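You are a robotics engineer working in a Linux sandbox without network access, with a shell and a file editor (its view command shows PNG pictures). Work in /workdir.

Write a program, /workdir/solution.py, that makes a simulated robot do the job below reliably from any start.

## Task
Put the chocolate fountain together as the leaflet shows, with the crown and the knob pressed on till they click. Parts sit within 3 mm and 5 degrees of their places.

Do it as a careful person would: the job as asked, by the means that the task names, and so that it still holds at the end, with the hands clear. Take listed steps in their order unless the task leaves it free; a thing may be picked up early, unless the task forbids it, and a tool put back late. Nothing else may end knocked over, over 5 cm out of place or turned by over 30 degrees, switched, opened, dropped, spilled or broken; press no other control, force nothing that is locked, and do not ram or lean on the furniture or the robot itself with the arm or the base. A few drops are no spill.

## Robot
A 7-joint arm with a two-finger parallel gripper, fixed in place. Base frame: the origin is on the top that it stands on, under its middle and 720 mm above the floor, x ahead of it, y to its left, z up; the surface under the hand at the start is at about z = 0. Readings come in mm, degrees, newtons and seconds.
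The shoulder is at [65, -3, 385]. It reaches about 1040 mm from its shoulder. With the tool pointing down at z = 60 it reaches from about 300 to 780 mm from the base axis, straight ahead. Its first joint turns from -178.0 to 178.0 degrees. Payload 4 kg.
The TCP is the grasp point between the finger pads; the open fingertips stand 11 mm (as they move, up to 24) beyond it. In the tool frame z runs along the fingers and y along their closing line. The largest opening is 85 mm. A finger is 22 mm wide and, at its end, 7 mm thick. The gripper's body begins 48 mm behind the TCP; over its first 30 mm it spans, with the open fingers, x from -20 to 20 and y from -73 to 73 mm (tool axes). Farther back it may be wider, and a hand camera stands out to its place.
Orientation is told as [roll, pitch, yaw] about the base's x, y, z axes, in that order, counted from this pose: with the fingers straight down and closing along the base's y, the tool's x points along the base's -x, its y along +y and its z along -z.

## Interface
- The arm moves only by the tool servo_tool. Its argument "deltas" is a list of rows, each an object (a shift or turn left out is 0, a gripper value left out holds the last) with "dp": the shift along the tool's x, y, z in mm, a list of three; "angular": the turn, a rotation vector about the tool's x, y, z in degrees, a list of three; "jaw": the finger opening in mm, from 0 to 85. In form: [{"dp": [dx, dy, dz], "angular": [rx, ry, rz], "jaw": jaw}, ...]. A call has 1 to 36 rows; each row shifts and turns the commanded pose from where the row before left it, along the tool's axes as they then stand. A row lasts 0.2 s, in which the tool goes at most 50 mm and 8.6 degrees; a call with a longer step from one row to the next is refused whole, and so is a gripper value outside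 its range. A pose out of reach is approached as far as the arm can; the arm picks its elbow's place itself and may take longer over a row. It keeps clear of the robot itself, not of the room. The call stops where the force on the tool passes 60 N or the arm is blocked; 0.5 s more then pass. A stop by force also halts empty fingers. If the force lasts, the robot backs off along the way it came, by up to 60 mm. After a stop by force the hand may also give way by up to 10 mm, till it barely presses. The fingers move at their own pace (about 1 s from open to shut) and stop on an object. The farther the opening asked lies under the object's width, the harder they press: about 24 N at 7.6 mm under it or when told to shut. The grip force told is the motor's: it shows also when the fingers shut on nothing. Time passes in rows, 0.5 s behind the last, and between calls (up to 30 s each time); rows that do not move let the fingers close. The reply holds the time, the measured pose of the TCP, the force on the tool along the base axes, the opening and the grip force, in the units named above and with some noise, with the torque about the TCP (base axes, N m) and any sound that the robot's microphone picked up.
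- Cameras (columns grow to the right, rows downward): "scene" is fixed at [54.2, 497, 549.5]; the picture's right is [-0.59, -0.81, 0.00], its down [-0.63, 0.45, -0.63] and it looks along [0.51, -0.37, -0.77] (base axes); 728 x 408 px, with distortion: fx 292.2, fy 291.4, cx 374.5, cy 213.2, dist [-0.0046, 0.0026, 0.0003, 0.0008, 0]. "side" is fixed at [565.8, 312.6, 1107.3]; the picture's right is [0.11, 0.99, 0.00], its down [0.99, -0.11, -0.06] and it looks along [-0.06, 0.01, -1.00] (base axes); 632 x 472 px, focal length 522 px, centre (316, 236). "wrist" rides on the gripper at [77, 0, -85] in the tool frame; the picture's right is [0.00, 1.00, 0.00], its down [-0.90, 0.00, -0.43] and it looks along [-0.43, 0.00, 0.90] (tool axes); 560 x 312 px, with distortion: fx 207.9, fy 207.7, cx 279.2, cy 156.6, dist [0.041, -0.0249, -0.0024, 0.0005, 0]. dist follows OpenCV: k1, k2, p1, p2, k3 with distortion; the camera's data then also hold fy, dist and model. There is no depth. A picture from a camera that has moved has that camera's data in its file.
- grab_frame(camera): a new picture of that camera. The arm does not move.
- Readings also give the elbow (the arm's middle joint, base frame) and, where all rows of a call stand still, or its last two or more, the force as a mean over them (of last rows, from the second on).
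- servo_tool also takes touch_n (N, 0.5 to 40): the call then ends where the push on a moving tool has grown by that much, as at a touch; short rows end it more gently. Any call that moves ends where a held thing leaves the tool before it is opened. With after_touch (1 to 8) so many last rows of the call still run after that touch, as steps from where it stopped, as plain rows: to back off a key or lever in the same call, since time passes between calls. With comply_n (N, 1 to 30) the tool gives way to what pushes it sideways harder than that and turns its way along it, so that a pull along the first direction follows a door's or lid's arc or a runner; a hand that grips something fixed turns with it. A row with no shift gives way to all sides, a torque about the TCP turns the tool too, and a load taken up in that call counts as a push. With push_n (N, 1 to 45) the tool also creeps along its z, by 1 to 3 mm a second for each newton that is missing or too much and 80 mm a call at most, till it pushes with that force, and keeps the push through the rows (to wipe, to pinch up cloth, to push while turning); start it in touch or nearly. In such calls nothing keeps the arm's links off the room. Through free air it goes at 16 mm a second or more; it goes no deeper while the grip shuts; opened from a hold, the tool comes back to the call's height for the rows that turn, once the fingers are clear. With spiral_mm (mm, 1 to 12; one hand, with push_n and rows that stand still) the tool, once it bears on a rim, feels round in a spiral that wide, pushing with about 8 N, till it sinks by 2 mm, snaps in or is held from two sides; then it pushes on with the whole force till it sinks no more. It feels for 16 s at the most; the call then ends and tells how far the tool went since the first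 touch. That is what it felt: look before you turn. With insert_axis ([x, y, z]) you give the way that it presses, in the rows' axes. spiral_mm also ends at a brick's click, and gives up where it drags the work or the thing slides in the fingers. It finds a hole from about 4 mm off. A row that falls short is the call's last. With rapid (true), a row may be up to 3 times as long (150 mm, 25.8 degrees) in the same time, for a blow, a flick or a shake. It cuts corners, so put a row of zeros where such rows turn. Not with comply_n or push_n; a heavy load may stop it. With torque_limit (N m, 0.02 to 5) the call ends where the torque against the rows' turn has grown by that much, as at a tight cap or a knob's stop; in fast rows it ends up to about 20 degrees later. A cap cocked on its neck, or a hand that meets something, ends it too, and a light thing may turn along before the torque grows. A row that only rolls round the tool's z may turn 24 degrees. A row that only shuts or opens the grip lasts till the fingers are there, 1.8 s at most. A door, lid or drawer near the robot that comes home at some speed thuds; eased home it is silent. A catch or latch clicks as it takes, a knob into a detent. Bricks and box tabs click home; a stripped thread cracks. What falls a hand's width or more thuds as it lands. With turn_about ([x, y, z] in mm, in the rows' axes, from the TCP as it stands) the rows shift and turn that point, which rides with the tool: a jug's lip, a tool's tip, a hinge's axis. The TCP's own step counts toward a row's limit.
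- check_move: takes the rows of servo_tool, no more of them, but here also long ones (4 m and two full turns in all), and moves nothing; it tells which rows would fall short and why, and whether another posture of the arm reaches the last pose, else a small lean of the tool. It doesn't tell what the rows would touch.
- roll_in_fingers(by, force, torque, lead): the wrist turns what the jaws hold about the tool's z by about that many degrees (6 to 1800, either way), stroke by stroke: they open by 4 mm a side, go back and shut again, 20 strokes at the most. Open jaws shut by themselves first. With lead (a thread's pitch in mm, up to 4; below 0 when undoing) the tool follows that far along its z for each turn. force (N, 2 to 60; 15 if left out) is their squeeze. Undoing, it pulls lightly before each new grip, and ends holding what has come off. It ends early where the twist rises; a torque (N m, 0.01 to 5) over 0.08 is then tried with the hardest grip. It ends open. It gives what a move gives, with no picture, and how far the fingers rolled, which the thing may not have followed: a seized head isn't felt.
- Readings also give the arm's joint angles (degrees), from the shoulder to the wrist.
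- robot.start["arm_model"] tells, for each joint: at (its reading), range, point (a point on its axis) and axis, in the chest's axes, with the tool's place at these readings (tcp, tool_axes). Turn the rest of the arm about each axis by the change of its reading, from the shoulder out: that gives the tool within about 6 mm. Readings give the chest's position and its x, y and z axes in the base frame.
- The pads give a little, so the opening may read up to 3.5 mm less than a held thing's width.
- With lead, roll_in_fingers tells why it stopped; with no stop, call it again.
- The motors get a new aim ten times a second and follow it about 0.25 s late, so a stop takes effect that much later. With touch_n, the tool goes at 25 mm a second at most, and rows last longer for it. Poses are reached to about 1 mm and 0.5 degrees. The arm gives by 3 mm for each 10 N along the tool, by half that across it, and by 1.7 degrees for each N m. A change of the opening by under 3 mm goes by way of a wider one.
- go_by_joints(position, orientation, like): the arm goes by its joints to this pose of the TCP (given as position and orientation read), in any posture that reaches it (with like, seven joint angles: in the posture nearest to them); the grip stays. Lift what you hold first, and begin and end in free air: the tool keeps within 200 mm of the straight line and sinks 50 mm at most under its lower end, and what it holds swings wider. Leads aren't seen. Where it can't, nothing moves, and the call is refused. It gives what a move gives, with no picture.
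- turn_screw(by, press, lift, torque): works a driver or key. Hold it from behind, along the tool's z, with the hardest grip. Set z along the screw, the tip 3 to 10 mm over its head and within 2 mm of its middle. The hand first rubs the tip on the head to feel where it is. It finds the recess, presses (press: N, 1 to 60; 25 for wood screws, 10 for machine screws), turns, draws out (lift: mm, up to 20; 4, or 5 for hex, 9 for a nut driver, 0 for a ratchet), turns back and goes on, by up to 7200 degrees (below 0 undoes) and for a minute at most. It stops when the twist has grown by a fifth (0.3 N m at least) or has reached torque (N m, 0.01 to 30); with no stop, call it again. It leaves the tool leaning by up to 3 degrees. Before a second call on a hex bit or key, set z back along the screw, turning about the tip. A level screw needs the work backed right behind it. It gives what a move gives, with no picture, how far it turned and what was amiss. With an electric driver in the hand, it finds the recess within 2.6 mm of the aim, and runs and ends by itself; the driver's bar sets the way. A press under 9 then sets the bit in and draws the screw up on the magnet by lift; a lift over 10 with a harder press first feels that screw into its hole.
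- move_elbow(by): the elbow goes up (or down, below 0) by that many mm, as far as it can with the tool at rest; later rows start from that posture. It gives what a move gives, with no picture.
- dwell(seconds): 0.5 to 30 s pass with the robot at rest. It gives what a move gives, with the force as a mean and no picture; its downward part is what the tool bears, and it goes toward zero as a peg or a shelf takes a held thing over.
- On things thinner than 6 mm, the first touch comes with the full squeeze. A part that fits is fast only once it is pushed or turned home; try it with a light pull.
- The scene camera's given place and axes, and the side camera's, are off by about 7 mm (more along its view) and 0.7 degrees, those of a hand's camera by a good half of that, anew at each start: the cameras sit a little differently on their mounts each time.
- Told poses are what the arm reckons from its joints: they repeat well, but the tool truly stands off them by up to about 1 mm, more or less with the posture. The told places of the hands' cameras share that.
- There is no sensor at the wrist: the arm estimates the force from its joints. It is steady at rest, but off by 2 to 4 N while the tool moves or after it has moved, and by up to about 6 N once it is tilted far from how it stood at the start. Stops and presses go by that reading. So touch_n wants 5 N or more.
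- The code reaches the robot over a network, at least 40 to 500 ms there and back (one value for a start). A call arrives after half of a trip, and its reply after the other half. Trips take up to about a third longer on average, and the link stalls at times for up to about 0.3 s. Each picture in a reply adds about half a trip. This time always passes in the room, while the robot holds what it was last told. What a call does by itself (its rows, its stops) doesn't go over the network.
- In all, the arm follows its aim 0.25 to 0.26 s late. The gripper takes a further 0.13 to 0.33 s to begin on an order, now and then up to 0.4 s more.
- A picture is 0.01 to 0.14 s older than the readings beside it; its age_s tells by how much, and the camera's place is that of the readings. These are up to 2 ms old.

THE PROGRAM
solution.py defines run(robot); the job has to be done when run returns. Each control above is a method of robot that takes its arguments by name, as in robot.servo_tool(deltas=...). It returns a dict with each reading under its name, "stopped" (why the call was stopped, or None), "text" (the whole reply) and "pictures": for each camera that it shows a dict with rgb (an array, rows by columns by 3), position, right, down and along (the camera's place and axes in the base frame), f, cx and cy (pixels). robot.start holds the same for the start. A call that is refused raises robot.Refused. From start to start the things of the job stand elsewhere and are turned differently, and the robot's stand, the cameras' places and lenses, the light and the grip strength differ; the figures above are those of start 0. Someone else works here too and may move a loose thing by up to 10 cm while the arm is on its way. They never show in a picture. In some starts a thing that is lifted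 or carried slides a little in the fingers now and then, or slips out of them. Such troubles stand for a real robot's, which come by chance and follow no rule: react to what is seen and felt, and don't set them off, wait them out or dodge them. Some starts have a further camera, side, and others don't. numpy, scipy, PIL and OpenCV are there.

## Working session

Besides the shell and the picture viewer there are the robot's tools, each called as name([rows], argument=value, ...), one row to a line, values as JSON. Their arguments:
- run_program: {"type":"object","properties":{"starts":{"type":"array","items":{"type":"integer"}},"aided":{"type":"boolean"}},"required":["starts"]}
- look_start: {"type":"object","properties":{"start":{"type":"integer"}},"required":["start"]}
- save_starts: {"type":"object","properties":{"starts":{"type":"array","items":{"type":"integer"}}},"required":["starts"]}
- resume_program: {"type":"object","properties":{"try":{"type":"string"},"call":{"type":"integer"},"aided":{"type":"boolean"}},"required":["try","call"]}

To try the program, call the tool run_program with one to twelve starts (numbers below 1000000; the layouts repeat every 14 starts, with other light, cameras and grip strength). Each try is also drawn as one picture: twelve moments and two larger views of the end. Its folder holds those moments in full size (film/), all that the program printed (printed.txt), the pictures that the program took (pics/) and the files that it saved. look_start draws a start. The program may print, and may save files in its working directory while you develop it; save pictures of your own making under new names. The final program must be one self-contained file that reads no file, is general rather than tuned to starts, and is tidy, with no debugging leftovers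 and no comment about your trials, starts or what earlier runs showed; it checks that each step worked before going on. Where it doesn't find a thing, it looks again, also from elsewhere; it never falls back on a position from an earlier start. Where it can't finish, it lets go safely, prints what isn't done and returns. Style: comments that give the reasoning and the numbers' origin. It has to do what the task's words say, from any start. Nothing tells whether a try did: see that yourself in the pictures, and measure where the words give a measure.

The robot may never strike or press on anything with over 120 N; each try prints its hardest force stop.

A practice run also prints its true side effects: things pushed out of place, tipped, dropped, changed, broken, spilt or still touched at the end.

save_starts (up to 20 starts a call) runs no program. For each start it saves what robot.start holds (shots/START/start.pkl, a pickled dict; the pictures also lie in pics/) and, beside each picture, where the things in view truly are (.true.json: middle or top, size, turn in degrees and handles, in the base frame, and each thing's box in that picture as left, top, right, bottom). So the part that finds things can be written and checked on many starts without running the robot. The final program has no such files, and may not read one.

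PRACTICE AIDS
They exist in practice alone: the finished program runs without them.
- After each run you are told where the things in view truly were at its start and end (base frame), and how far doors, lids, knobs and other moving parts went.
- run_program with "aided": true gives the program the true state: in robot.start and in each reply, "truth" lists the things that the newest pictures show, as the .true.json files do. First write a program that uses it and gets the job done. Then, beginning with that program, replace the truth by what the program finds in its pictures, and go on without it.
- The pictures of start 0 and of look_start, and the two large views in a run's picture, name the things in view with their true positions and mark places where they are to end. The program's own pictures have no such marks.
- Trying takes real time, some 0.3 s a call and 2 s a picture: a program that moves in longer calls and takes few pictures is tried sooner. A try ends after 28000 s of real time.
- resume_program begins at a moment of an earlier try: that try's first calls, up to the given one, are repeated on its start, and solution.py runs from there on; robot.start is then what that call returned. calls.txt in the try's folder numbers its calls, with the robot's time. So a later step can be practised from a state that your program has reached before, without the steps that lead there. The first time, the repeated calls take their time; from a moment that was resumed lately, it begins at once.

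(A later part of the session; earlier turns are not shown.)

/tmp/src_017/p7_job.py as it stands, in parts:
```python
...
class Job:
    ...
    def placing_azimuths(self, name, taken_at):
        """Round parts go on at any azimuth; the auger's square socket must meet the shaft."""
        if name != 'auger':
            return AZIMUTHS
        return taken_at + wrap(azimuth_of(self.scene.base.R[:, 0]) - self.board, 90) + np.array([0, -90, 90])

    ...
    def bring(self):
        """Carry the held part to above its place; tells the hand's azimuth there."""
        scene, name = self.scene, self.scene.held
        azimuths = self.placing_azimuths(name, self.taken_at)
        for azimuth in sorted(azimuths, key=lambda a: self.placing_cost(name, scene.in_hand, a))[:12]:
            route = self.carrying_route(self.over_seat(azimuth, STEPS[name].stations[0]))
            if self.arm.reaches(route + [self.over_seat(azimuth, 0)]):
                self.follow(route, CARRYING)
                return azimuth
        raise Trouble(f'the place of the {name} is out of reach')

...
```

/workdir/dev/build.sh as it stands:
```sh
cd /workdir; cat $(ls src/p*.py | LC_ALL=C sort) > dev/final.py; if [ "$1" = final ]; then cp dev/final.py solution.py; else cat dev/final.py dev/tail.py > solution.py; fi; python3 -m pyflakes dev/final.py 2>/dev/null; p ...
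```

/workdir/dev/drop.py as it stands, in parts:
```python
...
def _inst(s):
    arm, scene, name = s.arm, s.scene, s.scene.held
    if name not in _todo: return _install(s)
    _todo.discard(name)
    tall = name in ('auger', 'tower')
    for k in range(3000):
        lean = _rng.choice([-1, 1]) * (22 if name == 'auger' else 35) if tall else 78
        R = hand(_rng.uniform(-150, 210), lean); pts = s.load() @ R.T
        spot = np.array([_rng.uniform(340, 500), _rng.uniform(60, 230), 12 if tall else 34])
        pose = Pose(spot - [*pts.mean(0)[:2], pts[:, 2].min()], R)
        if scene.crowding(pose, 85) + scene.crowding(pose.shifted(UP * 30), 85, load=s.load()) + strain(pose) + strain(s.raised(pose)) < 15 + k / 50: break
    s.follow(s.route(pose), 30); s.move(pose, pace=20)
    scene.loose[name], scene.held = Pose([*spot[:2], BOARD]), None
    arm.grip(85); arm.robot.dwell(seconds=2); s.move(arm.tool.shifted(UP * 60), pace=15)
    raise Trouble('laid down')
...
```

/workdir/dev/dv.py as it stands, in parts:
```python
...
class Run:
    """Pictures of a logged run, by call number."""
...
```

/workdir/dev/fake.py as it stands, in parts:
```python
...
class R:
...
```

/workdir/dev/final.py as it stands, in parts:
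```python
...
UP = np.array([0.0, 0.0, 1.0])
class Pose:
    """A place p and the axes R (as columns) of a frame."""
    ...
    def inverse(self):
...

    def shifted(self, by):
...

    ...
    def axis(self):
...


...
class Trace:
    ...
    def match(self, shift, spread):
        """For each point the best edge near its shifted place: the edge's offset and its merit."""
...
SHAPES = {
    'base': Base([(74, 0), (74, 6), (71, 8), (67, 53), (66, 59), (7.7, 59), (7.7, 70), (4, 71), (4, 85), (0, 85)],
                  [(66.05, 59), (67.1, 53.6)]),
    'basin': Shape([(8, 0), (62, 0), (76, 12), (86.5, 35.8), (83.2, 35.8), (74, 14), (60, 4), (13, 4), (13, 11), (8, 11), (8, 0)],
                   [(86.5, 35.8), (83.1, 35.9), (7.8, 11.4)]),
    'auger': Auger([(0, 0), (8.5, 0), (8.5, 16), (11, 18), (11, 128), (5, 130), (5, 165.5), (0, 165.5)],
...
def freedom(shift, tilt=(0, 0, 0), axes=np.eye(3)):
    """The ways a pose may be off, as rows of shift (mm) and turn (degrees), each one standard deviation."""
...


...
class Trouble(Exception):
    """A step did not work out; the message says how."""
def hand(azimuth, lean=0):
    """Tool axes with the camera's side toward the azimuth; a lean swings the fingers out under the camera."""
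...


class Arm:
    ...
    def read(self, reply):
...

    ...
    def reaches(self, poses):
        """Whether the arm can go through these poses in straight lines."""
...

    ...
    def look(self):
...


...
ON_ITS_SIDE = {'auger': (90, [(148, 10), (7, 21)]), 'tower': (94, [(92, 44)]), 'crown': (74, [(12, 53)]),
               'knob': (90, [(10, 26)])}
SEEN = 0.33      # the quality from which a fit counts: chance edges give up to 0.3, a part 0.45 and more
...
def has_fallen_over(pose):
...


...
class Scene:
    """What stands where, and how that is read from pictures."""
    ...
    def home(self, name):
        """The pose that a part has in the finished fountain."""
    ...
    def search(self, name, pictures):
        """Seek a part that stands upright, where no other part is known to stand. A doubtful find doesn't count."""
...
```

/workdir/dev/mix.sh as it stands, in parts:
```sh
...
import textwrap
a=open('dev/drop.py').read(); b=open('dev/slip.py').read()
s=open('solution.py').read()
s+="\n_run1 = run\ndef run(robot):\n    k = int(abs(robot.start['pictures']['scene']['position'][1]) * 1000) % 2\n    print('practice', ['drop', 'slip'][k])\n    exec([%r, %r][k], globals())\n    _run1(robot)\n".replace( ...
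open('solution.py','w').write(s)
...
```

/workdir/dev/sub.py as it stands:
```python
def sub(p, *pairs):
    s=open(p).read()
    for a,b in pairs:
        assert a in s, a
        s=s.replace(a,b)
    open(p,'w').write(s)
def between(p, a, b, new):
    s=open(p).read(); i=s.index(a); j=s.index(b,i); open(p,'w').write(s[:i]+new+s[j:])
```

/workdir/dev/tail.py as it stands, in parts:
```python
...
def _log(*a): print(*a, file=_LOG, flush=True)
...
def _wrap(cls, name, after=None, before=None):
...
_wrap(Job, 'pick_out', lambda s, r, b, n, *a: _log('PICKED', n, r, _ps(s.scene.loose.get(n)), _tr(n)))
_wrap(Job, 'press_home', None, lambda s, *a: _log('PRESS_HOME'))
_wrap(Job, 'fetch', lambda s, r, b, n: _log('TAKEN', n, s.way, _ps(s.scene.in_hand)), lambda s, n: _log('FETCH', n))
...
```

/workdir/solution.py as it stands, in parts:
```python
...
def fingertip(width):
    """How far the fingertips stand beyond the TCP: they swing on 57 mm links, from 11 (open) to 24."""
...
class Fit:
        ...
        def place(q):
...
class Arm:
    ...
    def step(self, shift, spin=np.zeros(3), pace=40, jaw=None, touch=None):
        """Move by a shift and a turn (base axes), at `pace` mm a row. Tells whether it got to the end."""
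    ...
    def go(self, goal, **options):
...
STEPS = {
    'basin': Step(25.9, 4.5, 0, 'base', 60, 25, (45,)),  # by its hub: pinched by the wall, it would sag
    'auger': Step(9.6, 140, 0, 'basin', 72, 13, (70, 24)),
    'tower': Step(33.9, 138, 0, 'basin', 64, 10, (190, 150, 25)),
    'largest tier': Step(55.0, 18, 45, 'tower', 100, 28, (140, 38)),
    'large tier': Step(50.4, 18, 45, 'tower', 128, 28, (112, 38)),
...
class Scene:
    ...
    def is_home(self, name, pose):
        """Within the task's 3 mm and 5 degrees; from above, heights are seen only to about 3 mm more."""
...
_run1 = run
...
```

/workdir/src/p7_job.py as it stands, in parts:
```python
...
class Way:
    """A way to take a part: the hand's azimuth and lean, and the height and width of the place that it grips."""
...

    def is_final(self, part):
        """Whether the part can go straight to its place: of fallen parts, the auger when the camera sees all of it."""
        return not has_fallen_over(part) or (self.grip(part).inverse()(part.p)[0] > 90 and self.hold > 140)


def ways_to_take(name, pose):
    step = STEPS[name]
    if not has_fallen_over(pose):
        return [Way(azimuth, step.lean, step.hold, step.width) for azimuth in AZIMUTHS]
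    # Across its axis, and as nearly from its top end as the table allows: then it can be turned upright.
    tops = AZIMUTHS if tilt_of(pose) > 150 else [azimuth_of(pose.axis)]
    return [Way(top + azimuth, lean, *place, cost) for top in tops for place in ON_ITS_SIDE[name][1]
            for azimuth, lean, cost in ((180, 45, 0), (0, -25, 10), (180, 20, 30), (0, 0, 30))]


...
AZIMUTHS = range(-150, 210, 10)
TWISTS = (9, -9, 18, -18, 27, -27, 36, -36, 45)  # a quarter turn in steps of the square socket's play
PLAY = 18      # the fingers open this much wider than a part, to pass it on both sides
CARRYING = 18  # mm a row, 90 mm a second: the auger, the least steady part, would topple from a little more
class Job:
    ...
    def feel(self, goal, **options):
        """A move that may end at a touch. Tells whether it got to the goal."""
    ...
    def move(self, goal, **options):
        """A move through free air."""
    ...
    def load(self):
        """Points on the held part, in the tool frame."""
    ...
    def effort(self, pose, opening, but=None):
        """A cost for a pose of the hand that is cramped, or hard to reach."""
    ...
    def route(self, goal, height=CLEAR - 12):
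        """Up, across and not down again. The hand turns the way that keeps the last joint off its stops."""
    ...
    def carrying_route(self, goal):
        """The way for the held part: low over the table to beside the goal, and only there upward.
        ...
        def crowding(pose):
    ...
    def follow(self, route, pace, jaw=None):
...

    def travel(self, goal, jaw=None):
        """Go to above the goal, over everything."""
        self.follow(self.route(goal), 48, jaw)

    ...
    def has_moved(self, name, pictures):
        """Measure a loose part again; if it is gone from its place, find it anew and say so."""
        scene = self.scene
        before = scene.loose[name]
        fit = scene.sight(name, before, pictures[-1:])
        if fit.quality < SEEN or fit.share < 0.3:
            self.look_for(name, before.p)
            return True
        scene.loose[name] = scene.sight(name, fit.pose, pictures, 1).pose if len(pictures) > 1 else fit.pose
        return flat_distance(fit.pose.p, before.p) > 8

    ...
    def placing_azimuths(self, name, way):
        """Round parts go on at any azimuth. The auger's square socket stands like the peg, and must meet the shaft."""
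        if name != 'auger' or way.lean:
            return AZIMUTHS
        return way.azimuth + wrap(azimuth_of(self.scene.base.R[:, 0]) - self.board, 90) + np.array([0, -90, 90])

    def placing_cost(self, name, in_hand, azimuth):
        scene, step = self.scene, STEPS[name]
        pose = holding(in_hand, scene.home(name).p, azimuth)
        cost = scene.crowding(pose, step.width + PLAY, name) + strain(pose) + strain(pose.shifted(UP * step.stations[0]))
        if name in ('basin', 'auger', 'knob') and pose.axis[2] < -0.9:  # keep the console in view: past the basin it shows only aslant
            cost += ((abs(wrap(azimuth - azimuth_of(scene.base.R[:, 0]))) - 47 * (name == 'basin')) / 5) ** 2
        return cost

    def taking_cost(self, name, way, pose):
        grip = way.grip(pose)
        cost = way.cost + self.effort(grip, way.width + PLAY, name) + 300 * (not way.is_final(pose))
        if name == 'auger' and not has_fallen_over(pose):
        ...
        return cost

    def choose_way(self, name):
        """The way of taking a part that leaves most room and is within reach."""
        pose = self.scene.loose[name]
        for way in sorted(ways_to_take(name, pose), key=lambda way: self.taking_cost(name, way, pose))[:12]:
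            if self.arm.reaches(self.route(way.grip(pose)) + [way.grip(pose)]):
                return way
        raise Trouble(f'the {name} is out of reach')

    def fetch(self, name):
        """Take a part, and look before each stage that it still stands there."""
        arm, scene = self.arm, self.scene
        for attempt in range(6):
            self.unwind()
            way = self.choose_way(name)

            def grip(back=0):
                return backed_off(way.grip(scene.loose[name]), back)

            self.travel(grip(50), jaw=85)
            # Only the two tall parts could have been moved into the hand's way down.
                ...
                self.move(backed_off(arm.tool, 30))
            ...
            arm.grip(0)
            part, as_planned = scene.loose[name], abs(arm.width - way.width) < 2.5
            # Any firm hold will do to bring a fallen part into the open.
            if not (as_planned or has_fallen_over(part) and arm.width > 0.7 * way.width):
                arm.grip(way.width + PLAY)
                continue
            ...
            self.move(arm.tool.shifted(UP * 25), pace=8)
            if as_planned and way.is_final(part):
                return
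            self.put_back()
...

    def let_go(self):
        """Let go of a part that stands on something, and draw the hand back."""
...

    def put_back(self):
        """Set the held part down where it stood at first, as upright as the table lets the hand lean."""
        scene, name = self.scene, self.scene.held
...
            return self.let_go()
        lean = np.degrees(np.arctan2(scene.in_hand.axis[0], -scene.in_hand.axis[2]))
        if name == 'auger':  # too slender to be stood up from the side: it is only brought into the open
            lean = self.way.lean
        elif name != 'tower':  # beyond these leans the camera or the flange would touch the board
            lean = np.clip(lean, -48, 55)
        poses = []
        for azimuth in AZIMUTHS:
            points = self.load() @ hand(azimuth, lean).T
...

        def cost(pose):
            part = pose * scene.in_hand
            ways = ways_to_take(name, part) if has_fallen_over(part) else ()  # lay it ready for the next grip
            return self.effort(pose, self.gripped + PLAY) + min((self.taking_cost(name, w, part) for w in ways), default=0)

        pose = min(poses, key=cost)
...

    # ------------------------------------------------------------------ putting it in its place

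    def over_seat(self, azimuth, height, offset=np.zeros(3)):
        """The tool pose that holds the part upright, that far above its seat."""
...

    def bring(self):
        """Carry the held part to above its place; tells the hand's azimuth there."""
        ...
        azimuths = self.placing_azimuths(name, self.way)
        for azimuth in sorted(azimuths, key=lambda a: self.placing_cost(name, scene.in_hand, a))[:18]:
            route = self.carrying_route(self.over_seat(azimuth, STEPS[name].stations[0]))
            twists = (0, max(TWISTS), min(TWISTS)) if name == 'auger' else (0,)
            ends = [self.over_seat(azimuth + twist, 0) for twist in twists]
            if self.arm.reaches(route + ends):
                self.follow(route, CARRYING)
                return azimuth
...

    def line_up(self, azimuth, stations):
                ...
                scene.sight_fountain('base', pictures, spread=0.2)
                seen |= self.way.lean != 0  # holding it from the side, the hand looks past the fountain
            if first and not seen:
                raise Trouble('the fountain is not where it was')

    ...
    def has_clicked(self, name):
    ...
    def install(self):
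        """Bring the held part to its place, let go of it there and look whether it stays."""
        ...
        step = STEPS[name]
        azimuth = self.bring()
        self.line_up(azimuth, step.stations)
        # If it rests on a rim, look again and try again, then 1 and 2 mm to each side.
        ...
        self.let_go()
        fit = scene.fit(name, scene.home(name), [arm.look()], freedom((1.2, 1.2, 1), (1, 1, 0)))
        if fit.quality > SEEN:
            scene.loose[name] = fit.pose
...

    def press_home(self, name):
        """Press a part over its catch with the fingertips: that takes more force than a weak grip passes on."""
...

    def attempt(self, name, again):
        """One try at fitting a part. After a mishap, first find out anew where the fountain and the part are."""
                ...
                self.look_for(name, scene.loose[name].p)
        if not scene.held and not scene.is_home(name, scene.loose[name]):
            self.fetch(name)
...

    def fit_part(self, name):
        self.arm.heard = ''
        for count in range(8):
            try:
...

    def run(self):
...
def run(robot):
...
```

```bash
cd /workdir; for s in 77 80 72; do echo == $s; awk '/^TAKEN auger/{c++} c>=2' runs/019_start$s/log.txt | awk '/^FETCH tower/{exit} {print}' | grep -E "TAKEN|GAP|TROUBLE|fit auger" | awk '/fit auger/{l=$0;next} {if($1=="GAP"){match(l,/TRUE.*/);t=substr(l,RSTART);match(l,/q[0-9.]+ n[0-9]+ sh[0-9.]+ \[[^]]*\]/);print $0,substr(l,RSTART,RLENGTH),t}else print}' | cut -c1-170 | head -26; done
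```

```text
== 77
TAKEN auger Way(azimuth=10, lean=0, hold=140, width=9.6, cost=0) [1.4 0.0 165.0] tilt[-0.7 -0.1]
   GAP 9.2 az 37.10066699151854 off [0.0 0.0 0.0] lateral [-0.4 0.7] q0.39 n43 sh0.67 [362.0 323.1 94.5] TRUE[368.0 326.0] z[98.0, 266.0] yaw-263.0 tilt7
   GAP 9.2 az 46.10066699151854 off [0.0 0.0 0.0] lateral [0.2 0.5] q0.49 n38 sh0.63 [369.5 326.1 96.5] TRUE[373.0 330.0] z[99.0, 267.0] yaw-254.0 tilt3
   GAP 9.4 az 28.100666991518537 off [0.0 0.0 0.0] lateral [-0.4 0.1] q0.42 n43 sh0.69 [370.9 328.7 94.5] TRUE[373.0 330.0] z[99.0, 267.0] yaw88.0 tilt4
   GAP 9.0 az 55.10066699151854 off [0.0 0.0 0.0] lateral [0.2 0.8] q0.41 n42 sh0.70 [370.4 328.6 95.3] TRUE[372.0 329.0] z[99.0, 267.0] yaw-245.0 tilt4
   GAP 9.3 az 19.100666991518537 off [0.0 0.0 0.0] lateral [0.2 0.3] q0.49 n37 sh0.64 [367.4 327.1 96.9] TRUE[373.0 330.0] z[99.0, 267.0] yaw79.0 tilt4
   GAP 8.5 az 64.10066699151854 off [0.0 0.0 0.0] lateral [-0.8 -0.1] q0.51 n40 sh0.67 [371.9 327.1 95.1] TRUE[374.0 330.0] z[98.0, 266.0] yaw-237.0 tilt4
   GAP 8.7 az 10.100666991518537 off [0.0 0.0 0.0] lateral [0.2 0.1] q0.57 n35 sh0.61 [369.5 329.3 96.8] TRUE[374.0 330.0] z[100.0, 267.0] yaw70.0 tilt3
   GAP 8.5 az 73.10066699151854 off [0.0 0.0 0.0] lateral [-0.6 -0.3] q0.55 n38 sh0.66 [371.9 326.8 97.9] TRUE[374.0 330.0] z[100.0, 268.0] yaw-228.0 tilt3
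   GAP 7.4 az 1.100666991518537 off [0.0 0.0 0.0] lateral [0.7 -0.6] q0.57 n36 sh0.63 [368.1 328.4 97.3] TRUE[373.0 330.0] z[99.0, 267.0] yaw61.0 tilt3
   GAP 7.0 az 82.10066699151854 off [0.0 0.0 0.0] lateral [-0.0 0.4] q0.58 n37 sh0.65 [372.3 332.5 95.3] TRUE[373.0 332.0] z[98.0, 264.0] yaw-219.0 tilt1
   GAP 7.3 az 82.10066699151854 off [0.0 0.0 0.0] lateral [-0.2 0.4] q0.64 n36 sh0.63 [373.4 329.6 96.0] TRUE[374.0 330.0] z[97.0, 264.0] yaw-218.0 tilt1
   GAP 7.5 az 82.10066699151854 off [0.8 0.6 0.0] lateral [0.2 1.0] q0.59 n37 sh0.65 [372.8 329.2 97.0] TRUE[374.0 330.0] z[98.0, 264.0] yaw-218.0 tilt1
   GAP 7.4 az 82.10066699151854 off [-0.8 -0.6 0.0] lateral [-0.4 1.5] q0.57 n38 sh0.67 [372.8 332.0 94.9] TRUE[374.0 330.0] z[98.0, 264.0] yaw-219.0 tilt1
   GAP 7.6 az 82.10066699151854 off [-0.6 0.8 0.0] lateral [0.1 1.8] q0.59 n41 sh0.68 [374.8 334.4 94.1] TRUE[375.0 330.0] z[97.0, 264.0] yaw-218.0 tilt1
   GAP 7.5 az 82.10066699151854 off [0.6 -0.8 0.0] lateral [0.2 1.3] q0.61 n38 sh0.66 [373.9 330.2 95.1] TRUE[374.0 330.0] z[97.0, 263.0] yaw-219.0 tilt1
   GAP 7.8 az 82.10066699151854 off [1.6 1.2 0.0] lateral [0.9 2.7] q0.58 n38 sh0.66 [372.8 331.4 94.8] TRUE[374.0 330.0] z[97.0, 263.0] yaw-219.0 tilt1
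   GAP 11.5 az 82.10066699151854 off [-1.6 -1.2 0.0] lateral [-1.7 -1.3] q0.55 n37 sh0.65 [374.0 329.2 95.6] TRUE[375.0 330.0] z[98.0, 265.0] yaw-219.0 tilt2
   GAP 7.6 az 82.10066699151854 off [-1.2 1.6 0.0] lateral [-0.1 3.2] q0.55 n38 sh0.66 [374.0 331.9 93.9] TRUE[375.0 330.0] z[97.0, 264.0] yaw-219.0 tilt1
   GAP 7.6 az 82.10066699151854 off [1.2 -1.6 0.0] lateral [0.3 0.2] q0.57 n38 sh0.66 [373.9 331.8 94.1] TRUE[374.0 330.0] z[97.0, 264.0] yaw-219.0 tilt2
TROUBLE the auger does not go home
   GAP 8.1 az 37.076710414365024 off [0.0 0.0 0.0] lateral [0.4 0.1] q0.55 n37 sh0.65 [373.6 329.8 97.1] TRUE[374.0 331.0] z[98.0, 264.0] yaw-264.0 tilt1
   GAP 7.8 az 46.076710414365024 off [0.0 0.0 0.0] lateral [0.7 0.5] q0.49 n38 sh0.66 [374.1 333.3 95.8] TRUE[374.0 331.0] z[97.0, 264.0] yaw-255.0 tilt0
   GAP 8.5 az 28.076710414365024 off [0.0 0.0 0.0] lateral [0.9 0.0] q0.52 n36 sh0.63 [372.0 328.5 95.6] TRUE[374.0 330.0] z[97.0, 263.0] yaw87.0 tilt1
   GAP -1.2 az 55.076710414365024 off [0.0 0.0 0.0] lateral [-0.0 -0.1] q0.53 n37 sh0.65 [373.3 330.2 95.3] TRUE[374.0 331.0] z[96.0, 263.0] yaw-246.0 tilt0
== 80
TAKEN auger Way(azimuth=np.float64(69.96689479325954), lean=20, hold=148, width=10, cost=30) [139.4 -0.4 70.5] tilt[-54.1 0.3]
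   GAP 13.2 az -60 off [0.0 0.0 0.0] lateral [0.0 0.0] q0.48 n98 sh0.37 [413.5 338.9 95.0] TRUE[410.0 343.0] z[96.0, 263.0] yaw-135.0 tilt1
   GAP 13.2 az -60 off [0.0 0.0 0.0] lateral [0.5 1.0] q0.48 n103 sh0.39 [410.6 340.0 94.8] TRUE[408.0 345.0] z[96.0, 263.0] yaw-135.0 tilt2
   GAP 13.1 az -60 off [0.5 -0.9 0.0] lateral [1.1 -1.0] q0.49 n97 sh0.37 [411.1 338.5 94.7] TRUE[408.0 343.0] z[95.0, 262.0] yaw-135.0 tilt2
   GAP 0.2 az -60 off [-0.5 0.9 0.0] lateral [-1.9 1.9] q0.47 n98 sh0.37 [411.9 338.3 95.3] TRUE[408.0 344.0] z[96.0, 263.0] yaw-135.0 tilt2
TROUBLE the auger is not to be seen at its place
TAKEN auger Way(azimuth=np.float64(121.91332503347208), lean=20, hold=148, width=10, cost=30) [138.5 0.3 74.4] tilt[-53.6 -0.2]
   GAP 13.1 az -60 off [0.0 0.0 0.0] lateral [-0.4 -1.0] q0.45 n98 sh0.39 [410.6 343.8 92.9] TRUE[409.0 346.0] z[95.0, 261.0] yaw-76.0 tilt0
   GAP 13.8 az -60 off [0.0 0.0 0.0] lateral [-0.2 2.1] q0.44 n99 sh0.39 [411.5 341.4 93.3] TRUE[409.0 346.0] z[95.0, 262.0] yaw-76.0 tilt1
   GAP 13.8 az -60 off [0.5 -0.9 0.0] lateral [-0.6 -1.6] q0.46 n100 sh0.39 [412.3 340.3 93.1] TRUE[409.0 346.0] z[95.0, 261.0] yaw-76.0 tilt1
   GAP 13.8 az -60 off [-0.5 0.9 0.0] lateral [-0.1 1.1] q0.46 n100 sh0.38 [411.1 342.9 92.9] TRUE[408.0 348.0] z[95.0, 261.0] yaw-76.0 tilt0
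   GAP 13.7 az -60 off [0.9 0.5 0.0] lateral [1.8 0.8] q0.46 n100 sh0.38 [409.7 342.9 93.2] TRUE[407.0 347.0] z[95.0, 262.0] yaw-76.0 tilt1
   GAP 13.6 az -60 off [-0.9 -0.5 0.0] lateral [-0.2 -0.5] q0.42 n100 sh0.38 [410.4 344.4 93.0] TRUE[408.0 348.0] z[95.0, 262.0] yaw-76.0 tilt1
   GAP 13.6 az -60 off [1.0 -1.7 0.0] lateral [1.4 -2.3] q0.43 n100 sh0.38 [410.3 343.4 92.7] TRUE[408.0 347.0] z[95.0, 261.0] yaw-76.0 tilt1
   GAP 13.5 az -60 off [-1.0 1.7 0.0] lateral [-1.5 2.0] q0.44 n100 sh0.38 [410.3 343.7 93.3] TRUE[408.0 348.0] z[96.0, 262.0] yaw-76.0 tilt0
   GAP 13.6 az -60 off [1.7 1.0 0.0] lateral [3.0 1.3] q0.44 n99 sh0.38 [410.1 342.7 92.6] TRUE[408.0 347.0] z[95.0, 261.0] yaw-76.0 tilt0
   GAP 13.7 az -60 off [-1.7 -1.0 0.0] lateral [-2.2 -1.3] q0.43 n100 sh0.38 [410.2 345.0 92.1] TRUE[408.0 348.0] z[95.0, 261.0] yaw-76.0 tilt1
TROUBLE the auger does not go home
   GAP 13.7 az -60 off [0.0 0.0 0.0] lateral [0.4 0.8] q0.45 n98 sh0.39 [409.2 343.5 93.4] TRUE[408.0 345.0] z[96.0, 262.0] yaw-76.0 tilt1
   GAP 13.7 az -60 off [0.0 0.0 0.0] lateral [-1.5 0.9] q0.41 n89 sh0.34 [408.7 340.9 96.2] TRUE[407.0 344.0] z[95.0, 261.0] yaw-76.0 tilt0
   GAP 13.1 az -60 off [0.5 -0.9 0.0] lateral [1.6 -0.3] q0.44 n100 sh0.39 [408.7 341.1 92.5] TRUE[407.0 345.0] z[95.0, 261.0] yaw-76.0 tilt0
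   GAP 13.7 az -60 off [-0.5 0.9 0.0] lateral [-1.6 1.2] q0.43 n100 sh0.38 [408.5 340.2 92.9] TRUE[407.0 344.0] z[95.0, 261.0] yaw-76.0 tilt0
   GAP 13.6 az -60 off [0.9 0.5 0.0] lateral [1.2 0.8] q0.41 n97 sh0.37 [408.4 342.0 93.0] TRUE[407.0 345.0] z[95.0, 261.0] yaw-76.0 tilt0
   GAP 13.6 az -60 off [-0.9 -0.5 0.0] lateral [-0.3 -1.4] q0.46 n100 sh0.38 [409.8 340.4 93.2] TRUE[407.0 344.0] z[96.0, 262.0] yaw-76.0 tilt0
   GAP 13.5 az -60 off [1.0 -1.7 0.0] lateral [1.3 -0.1] q0.43 n100 sh0.38 [409.1 343.0 92.9] TRUE[407.0 346.0] z[95.0, 262.0] yaw-76.0 tilt1
   GAP 13.6 az -60 off [-1.0 1.7 0.0] lateral [-1.7 2.3] q0.43 n99 sh0.38 [408.5 340.3 92.7] TRUE[407.0 344.0] z[95.0, 262.0] yaw-76.0 tilt0
== 72
TAKEN auger Way(azimuth=np.float64(77.43602846060965), lean=20, hold=148, width=10, cost=30) [139.2 0.1 73.7] tilt[-53.7 -0.0]
   GAP 15.5 az -60 off [0.0 0.0 0.0] lateral [0.8 0.2] q0.60 n101 sh0.40 [391.4 355.5 91.8] TRUE[391.0 356.0] z[93.0, 259.0] yaw-135.0 tilt0
   GAP 12.2 az -60 off [0.0 0.0 0.0] lateral [-0.9 0.6] q0.61 n103 sh0.41 [393.1 351.7 91.9] TRUE[392.0 355.0] z[93.0, 259.0] yaw-135.0 tilt1
   GAP 12.2 az -60 off [0.5 -0.9 0.0] lateral [-1.8 -0.1] q0.58 n101 sh0.40 [392.2 355.0 95.0] TRUE[392.0 355.0] z[93.0, 259.0] yaw-135.0 tilt0
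   GAP 12.3 az -60 off [-0.5 0.9 0.0] lateral [-1.4 1.2] q0.62 n100 sh0.40 [393.4 354.0 92.0] TRUE[393.0 356.0] z[93.0, 259.0] yaw-135.0 tilt1
   GAP 12.4 az -60 off [0.9 0.5 0.0] lateral [-1.6 0.5] q0.63 n102 sh0.40 [392.2 355.2 92.1] TRUE[392.0 356.0] z[93.0, 259.0] yaw-135.0 tilt1
   GAP 12.5 az -60 off [-0.9 -0.5 0.0] lateral [-1.0 -0.1] q0.64 n103 sh0.41 [391.6 353.9 92.2] TRUE[391.0 356.0] z[93.0, 259.0] yaw-135.0 tilt1
   GAP 15.8 az -60 off [1.0 -1.7 0.0] lateral [1.9 -2.1] q0.63 n103 sh0.41 [393.3 354.8 91.7] TRUE[392.0 357.0] z[93.0, 259.0] yaw-135.0 tilt0
   GAP 12.4 az -60 off [-1.0 1.7 0.0] lateral [-1.9 1.2] q0.63 n102 sh0.40 [392.2 355.6 91.3] TRUE[391.0 357.0] z[93.0, 259.0] yaw-135.0 tilt0
   GAP 15.9 az -60 off [1.7 1.0 0.0] lateral [1.9 0.7] q0.63 n100 sh0.39 [393.6 354.5 91.9] TRUE[392.0 357.0] z[93.0, 259.0] yaw-135.0 tilt1
   GAP 12.0 az -60 off [-1.7 -1.0 0.0] lateral [-2.7 0.9] q0.63 n101 sh0.40 [394.1 355.9 92.0] TRUE[393.0 357.0] z[93.0, 259.0] yaw-136.0 tilt1
TROUBLE the auger does not go home
   GAP 7.8 az -60 off [0.0 0.0 0.0] lateral [-0.8 0.3] q0.66 n108 sh0.43 [393.4 354.3 95.3] TRUE[392.0 357.0] z[98.0, 264.0] yaw-135.0 tilt0
   GAP 7.8 az -51 off [0.0 0.0 0.0] lateral [-1.0 1.0] q0.61 n104 sh0.41 [392.9 356.3 95.9] TRUE[392.0 357.0] z[98.0, 264.0] yaw-126.0 tilt0
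   GAP 8.8 az -69 off [0.0 0.0 0.0] lateral [-1.4 1.9] q0.68 n105 sh0.42 [392.4 355.7 95.3] TRUE[392.0 356.0] z[97.0, 263.0] yaw-144.0 tilt0
   GAP 6.1 az -42 off [0.0 0.0 0.0] lateral [-2.1 1.3] q0.58 n108 sh0.43 [392.9 352.8 93.9] TRUE[391.0 355.0] z[97.0, 263.0] yaw-117.0 tilt1
   GAP 8.5 az -78 off [0.0 0.0 0.0] lateral [-1.8 0.6] q0.66 n108 sh0.43 [393.4 356.5 94.1] TRUE[393.0 358.0] z[97.0, 263.0] yaw-153.0 tilt0
   GAP 2.1 az -33 off [0.0 0.0 0.0] lateral [-0.8 0.5] q0.57 n112 sh0.43 [395.4 353.5 92.2] TRUE[392.0 355.0] z[93.0, 260.0] yaw-108.0 tilt1
```

```bash
cd /workdir; cat > /tmp/e.py <<'E'
exec(open('dev/sub.py').read())
between('src/p7_job.py','\n    def is_final','\n\ndef ways_to_take','')
sub('src/p7_job.py',
('''    return [Way(top + azimuth, lean, *place, cost) for top in tops for place in ON_ITS_SIDE[name][1]
''','''    return [Way(top + azimuth, lean, *place, cost + 150 * k) for top in tops for k, place in enumerate(ON_ITS_SIDE[name][1])
'''),
("        if name != 'auger' or way.lean:\n","        if name != 'auger':\n"),
(" and pose.axis[2] < -0.9:",":"),
('''            twists = (0, max(TWISTS), min(TWISTS)) if name == 'auger' else (0,)
            ends = [self.over_seat(azimuth + twist, 0) for twist in twists]
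            if self.arm.reaches(route + ends):
''','''            if self.arm.reaches(route + [self.over_seat(azimuth, 0)]):
'''),
("a))[:18]:","a))[:12]:"),
("                seen |= self.way.lean != 0  # holding it from the side, the hand looks past the fountain\n",""),
('''            part, as_planned = scene.loose[name], abs(arm.width - way.width) < 2.5
            # Any firm hold will do to bring a fallen part into the open.
            if not (as_planned or has_fallen_over(part) and arm.width > 0.7 * way.width):
''','''            part = scene.loose[name]
            # Any firm hold will do to bring a fallen part into the open.
            if not (arm.width > 0.7 * way.width if has_fallen_over(part) else abs(arm.width - way.width) < 2.5):
'''),
("            if as_planned and way.is_final(part):\n","            if not has_fallen_over(part):\n"),
("        if fit.quality < SEEN or fit.share < 0.3:\n            self.look_for","        if fit.quality < SEEN - 0.1 * (len(pictures) > 1) or fit.share < 0.15:  # in the second, the fingers shade it\n            self.look_for"),
('''        fit = scene.fit(name, scene.home(name), [arm.look()], freedom((1.2, 1.2, 1), (1, 1, 0)))
''','''        pictures, ways = [arm.look()], freedom((1.2, 1.2, 1), (1, 1, 0))
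        heights = (0, 9) if name == 'auger' else (0,)  # it also stands up when only its socket's mouth is on the shaft
        fit = max((scene.fit(name, scene.home(name).shifted(UP * z), pictures, ways) for z in heights), key=lambda f: f.quality)
'''))
between('src/p7_job.py','    def taking_cost','    def fetch','''    def choose_way(self, name):
        """The way of taking a part that leaves most room and is within reach."""
        pose = self.scene.loose[name]

        def cost(way):
            grip = way.grip(pose)
            total = way.cost + self.effort(grip, way.width + PLAY, name)
            if name == 'auger' and not has_fallen_over(pose):
                total += min(self.placing_cost(name, grip.inverse() * pose, a) for a in self.placing_azimuths(name, way))
            return total

        for way in sorted(ways_to_take(name, pose), key=cost)[:12]:
            grip = way.grip(pose)
            # The blocks round the hand are up to 10 mm too large, which is a crowding of 900.
            if self.scene.crowding(grip, way.width + PLAY, name) < 900 and self.arm.reaches(self.route(grip) + [grip]):
                return way
        raise Trouble(f'the {name} is out of reach')

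''')
between('src/p7_job.py','    def put_back','    # ------------------------------------------------------------------ putting it','''    def put_back(self):
        """Set the held part down where it stood at first, as upright as the table lets the hand lean."""
        scene, name = self.scene, self.scene.held
        if self.has_clicked(name):  # lifting it would take the fountain apart
            return self.let_go()
        lean = np.degrees(np.arctan2(scene.in_hand.axis[0], -scene.in_hand.axis[2]))
        if name == 'auger' and self.gripped > 13:  # not held by its rod: it is laid in the open, to be taken anew
            lean = self.way.lean
        elif SHAPES[name].height < 100:  # beyond these leans the camera or the flange would touch the board
            lean = np.clip(lean, -48, 55)
        poses = []
        for azimuth in AZIMUTHS:
            points = self.load() @ hand(azimuth, lean).T
            poses.append(Pose(self.rack[name].p - [*points.mean(0)[:2], points[:, 2].min()], hand(azimuth, lean)))
        pose = self.carry_to(sorted(poses, key=lambda p: self.effort(p, self.gripped + PLAY)), 45)
        if self.feel(pose.shifted(UP * 45), pace=25, touch=10):
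            self.feel(pose.shifted(-UP * 15), pace=5, touch=7)
        self.let_go()

''')
E
python3 /tmp/e.py; sed -n '/def bring/,/def line_up/p' src/p7_job.py
cat > /tmp/a.py <<'E'
exec(open('/workdir/dev/dv.py').read()); import re
def scene_of(m):
    s=Scene(); s.base=Pose(*m['base']); s.built=list(m['built']); s.loose={n:Pose(*p) for n,p in m['loose'].items()}; return s
for d in sorted(glob.glob('/workdir/runs/017_*'))+['/workdir/runs/019_start77']:
    L=open(d+'/log.txt').read().split('\n'); k=[i for i,l in enumerate(L) if l.startswith('FETCH tower')]
    if not k: continue
    n=int(re.search(r'\[(\d+)\]',L[k[0]-1])[1]); R=Run(d); P=R[n]; s=scene_of(P.m)
    print(d[-7:],[round(s.fit('auger',s.home('auger').shifted(UP*z),[P],freedom((1.2,1.2,1),(1,1,0))).quality,2) for z in (-9,0,9)])
E
python3 /tmp/a.py
```

```text
    def bring(self):
        """Carry the held part to above its place; tells the hand's azimuth there."""
        scene, name = self.scene, self.scene.held
        azimuths = self.placing_azimuths(name, self.way)
        for azimuth in sorted(azimuths, key=lambda a: self.placing_cost(name, scene.in_hand, a))[:12]:
            route = self.carrying_route(self.over_seat(azimuth, STEPS[name].stations[0]))
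            if self.arm.reaches(route + [self.over_seat(azimuth, 0)]):
                self.follow(route, CARRYING)
                return azimuth
        raise Trouble(f'the place of the {name} is out of reach')

    def line_up(self, azimuth, stations):
start40 [np.float64(0.43), np.float64(0.56), np.float64(0.56)]
start42 [np.float64(0.69), np.float64(0.76), np.float64(0.52)]
start50 [np.float64(0.37), np.float64(0.66), np.float64(0.6)]
start51 [np.float64(0.37), np.float64(0.63), np.float64(0.42)]
start52 [np.float64(0.33), np.float64(0.52), np.float64(0.45)]
start53 [np.float64(0.44), np.float64(0.59), np.float64(0.46)]
start54 [np.float64(0.48), np.float64(0.67), np.float64(0.66)]
start55 [np.float64(0.41), np.float64(0.69), np.float64(0.49)]
start56 [np.float64(0.44), np.float64(0.65), np.float64(0.5)]
start57 [np.float64(0.45), np.float64(0.72), np.float64(0.58)]
start58 [np.float64(0.37), np.float64(0.6), np.float64(0.56)]
start77 [np.float64(0.56), np.float64(0.55), np.float64(0.46)]
```

```bash
cd /workdir; cat > /tmp/a.py <<'E'
import re,glob,numpy as np
out=[]
for f in sorted(glob.glob('/workdir/runs/01[4-9]_*/log.txt')):
    L=open(f).read().split('\n'); side=False; tz=None; z=None
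    for i,l in enumerate(L):
        if l.startswith('TAKEN'): held=l.split()[1]=='auger'; side='lean=20' in l or 'lean=45' in l
        m=re.search(r'step.* p\[\S+ \S+ (\S+)\]',l)
        if m: z=float(m[1])
        m=re.search(r'fit auger .*TRUE\S+ \S+ z\[(\S+), (\S+)\]',l)
        if m: tz=(float(m[1])+float(m[2]))/2-83.5
        m=re.match(r'\s+HELD \[\S+ \S+ (\S+)\] change \[\S+ \S+ (\S+)\]',l)
        if m and held and not side and tz is not None and float(m[1])>140 and 'auger' in L[i-1] and 'TRUE' in L[i-1]: out.append((round(z-float(m[1])-tz,1),float(m[2]),f.split('/')[-2],i))
e=np.array([o[0] for o in out]); print(len(e),np.percentile(e,[0,1,5,25,50,75,95,99,100])); print(sorted(out)[:12]); print(sorted(out)[-6:])
E
python3 /tmp/a.py
```

```text
138 [-4.2   -4.163 -3.615 -0.6   -0.1    0.975  5.2    5.863  6.   ]
[(-4.2, 0.2, '019_start77', 499), (-4.2, 1.8, '019_start77', 403), (-4.1, -0.1, '019_start77', 485), (-4.1, 0.0, '019_start77', 417), (-3.9, -0.3, '019_start77', 457), (-3.7, -0.1, '019_start77', 445), (-3.7, 0.1, '019_start77', 431), (-3.6, 0.6, '019_start77', 471), (-2.3, 0.0, '019_start77', 395), (-1.4, 0.4, '019_start77', 525), (-1.3, 0.1, '019_start77', 620), (-1.3, 0.2, '015_start37', 143)]
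[(5.2, 0.4, '017_start58', 259), (5.4, -0.0, '017_start58', 192), (5.4, 0.4, '017_start58', 166), (5.8, -0.5, '017_start58', 217), (5.9, 0.2, '017_start58', 245), (6.0, -0.3, '017_start58', 231)]
```

```bash
cd /workdir; cat > /tmp/e.py <<'E'
exec(open('dev/sub.py').read())
between('src/p7_job.py','    def bring','    def line_up','')
sub('src/p7_job.py',
('''    def travel(self, goal, jaw=None):''','''    def carry_to(self, poses, height):
        """Carry the held part to that height above the first of these poses that is in reach; tells its index."""
        for k, pose in enumerate(poses[:12]):
            route = self.carrying_route(pose.shifted(UP * height))
            if self.arm.reaches(route + [pose]):
                self.follow(route, CARRYING)
                return k
        raise Trouble(f'the place for the {self.scene.held} is out of reach')

    def travel(self, goal, jaw=None):'''),
('''        pose = self.carry_to(sorted(poses, key=lambda p: self.effort(p, self.gripped + PLAY)), 45)
''','''        poses.sort(key=lambda p: self.effort(p, self.gripped + PLAY))
        pose = poses[self.carry_to(poses, 45)]
'''),
('''        azimuth = self.bring()
''','''        azimuths = sorted(self.placing_azimuths(name, self.way), key=lambda a: self.placing_cost(name, scene.in_hand, a))
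        azimuth = azimuths[self.carry_to([self.over_seat(a, 0) for a in azimuths], step.stations[0])]
'''))
between('src/p7_job.py',"        pictures, ways = [arm.look()], freedom","        if fit.quality > SEEN:","        fit = scene.fit(name, scene.home(name), [arm.look()], freedom((1.2, 1.2, 1), (1, 1, 0)))\n")
between('src/p7_job.py','    def press_home','    def attempt','''    def press(self, name, forces):
        """Press on a part's top with the fingertips, up to a click; tells how far above its seat it is then."""
        opening = 44 if name == 'crown' else 0  # on the crown's rim, which is 48 to 54 across; else on the middle
        top = self.scene.home(name)(UP * (SHAPES[name].height + fingertip(opening)))
        pose = min((Pose(top, hand(azimuth)) for azimuth in AZIMUTHS), key=lambda p: self.effort(p, opening, name))
        self.travel(pose.shifted(UP * 20), jaw=opening)
        self.move(pose.shifted(UP * 20), pace=25)
        for force in forces:
            if not self.has_clicked(name):
                self.feel(pose.shifted(-UP * force * 0.4), pace=3, touch=force)
        gap = self.arm.tool.p[2] - pose.p[2]
        self.move(pose.shifted(UP * 40), pace=15)
        return gap

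    def is_on(self, name):
        """Whether a part sits in its place. The auger also stands 9 mm too high, which doesn't show: so feel it."""
        scene = self.scene
        if name == 'auger' and scene.is_home(name, scene.loose[name]):
            scene.loose[name] = scene.home(name).shifted(UP * self.press(name, (7,)))
        return scene.is_home(name, scene.loose[name])

''')
between('src/p7_job.py',"        if not scene.held and not scene.is_home(name","    def fit_part",'''        if not scene.held and not self.is_on(name):
            self.fetch(name)
        if scene.held:
            self.install()
            if not (self.has_clicked(name) or self.is_on(name)):
                raise Trouble(f'the {name} does not sit right')
        if STEPS[name].clicks and not self.has_clicked(name):
            self.press(name, (20, 35))  # a catch may take more force than a weak grip passes on
            if not self.has_clicked(name):
                raise Trouble(f'the {name} does not click')

''')
sub('dev/tail.py',("_wrap(Job, 'press_home', None, lambda s, *a: _log('PRESS_HOME'))","_wrap(Job, 'press', lambda s, r, b, n, f: (_log('PRESSED', n, round(r, 1)), _S.setdefault('gaps', []).append(f'<{r:.1f}>')))"))
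sub('dev/mix.sh',("* 1000) % 2","* 10 + 0.5) % 3 > 0"))
sub('dev/drop.py',("    s.follow(s.route(pose), 30); s.move(pose, pace=20)\n","    s.follow(s.route(pose), 30); arm.go(pose, pace=20)\n"),
("< 15 + k / 50: break","< 15 + k / 50 and arm.reaches(s.route(pose) + [pose]): break"),
("_rng.uniform(60, 230)","_rng.uniform(60, 200)"))
E
python3 /tmp/e.py; cat dev/mix.sh; bash dev/mix.sh; tail -c 2500 solution.py | head -c 100;  grep -o "k = int.*" solution.py | head -1
python3 - <<'E'
import pickle,glob
for f in sorted(glob.glob('/workdir/runs/019_*/pics/000_scene.json')):
    import json; d=json.load(open(f)); d=d.get('camera_data',d); print(d['position'],end=' ')
E
```

```text
cd /workdir; bash dev/build.sh
python3 - <<'P'
import textwrap
a=open('dev/drop.py').read(); b=open('dev/slip.py').read()
s=open('solution.py').read()
s+="\n_run1 = run\ndef run(robot):\n    k = int(abs(robot.start['pictures']['scene']['position'][1]) * 10 + 0.5) % 3 > 0\n    print('practice', ['drop', 'slip'][k])\n    exec([%r, %r][k], globals())\n    _run1(robot)\n".replace('% 2','%% 2')%(a,b)
open('solution.py','w').write(s)
P
1373 dev/final.py
nd.R), built=list(j.built), base=j.base and (j.base.p, j.base.R), loose={n: (p.p, p.R) for n, p in j[219.9, 647.3, 708.2] [397.7, 499.4, 708.0] [55.9, -495.7, 552.1] [221.6, 647.0, 708.4] [50.6, 647.3, 708.2] [50.4, 646.2, 548.6] [56.2, 501.7, 550.8] [400.9, 647.3, 707.5] [56.1, 649.7, 710.4] [398.4, 499.1, 707.9] [48.3, -643.0, 552.0] [224.8, 499.7, 549.3] Traceback (most recent call last):
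  File "<stdin>", line 4, in <module>
ValueError: unsupported format character ' ' (0x20) at index 109
```

```bash
cd /workdir; cat > dev/mix.sh <<'E'
cd /workdir; bash dev/build.sh
python3 - <<'P'
a=open('dev/drop.py').read(); b=open('dev/slip.py').read()
s=open('solution.py').read()
s+="\n_run1 = run\ndef run(robot):\n    k = int(int(abs(robot.start['pictures']['scene']['position'][1]) * 10 + 0.5) % 3 > 0)\n    print('practice', ['drop', 'slip'][k])\n    exec(["+repr(a)+", "+repr(b)+"][k], globals())\n    _run1(robot)\n"
open('solution.py','w').write(s)
P
E
sed -i 's/for count in range(8):/for count in range(8):/' src/p7_job.py; bash dev/mix.sh; python3 -c "import ast;ast.parse(open('/workdir/solution.py').read())"; python3 dev/fake.py | head -3
```

```text
1373 dev/final.py
0 ba 10(0,0)>40(59)h35,200 au 0(0,0)>-9(11)h35,150 to 0(0,0)>50(0)h35,150 cr 40(0,1)>50(0)h35,200 kn 20(0,0)>-10(140)h35,70 4.7
1 ba 10(0,0)>20(62)h35,200 au 10(0,0)>-23(19)h55,150 to -10(0,0)>50(0)h35,200 cr 40(0,1)>50(0)h35,200 kn 20(0,0)>-30(146)h35,70 6.5
2 ba 10(0,0)>30(60)h35,200 au 10(0,0)>-12(13)h35,200 to 0(0,0)>50(0)h35,150 cr 40(0,1)>50(0)h35,200 kn 20(0,0)>-20(143)h35,70 5.6
```

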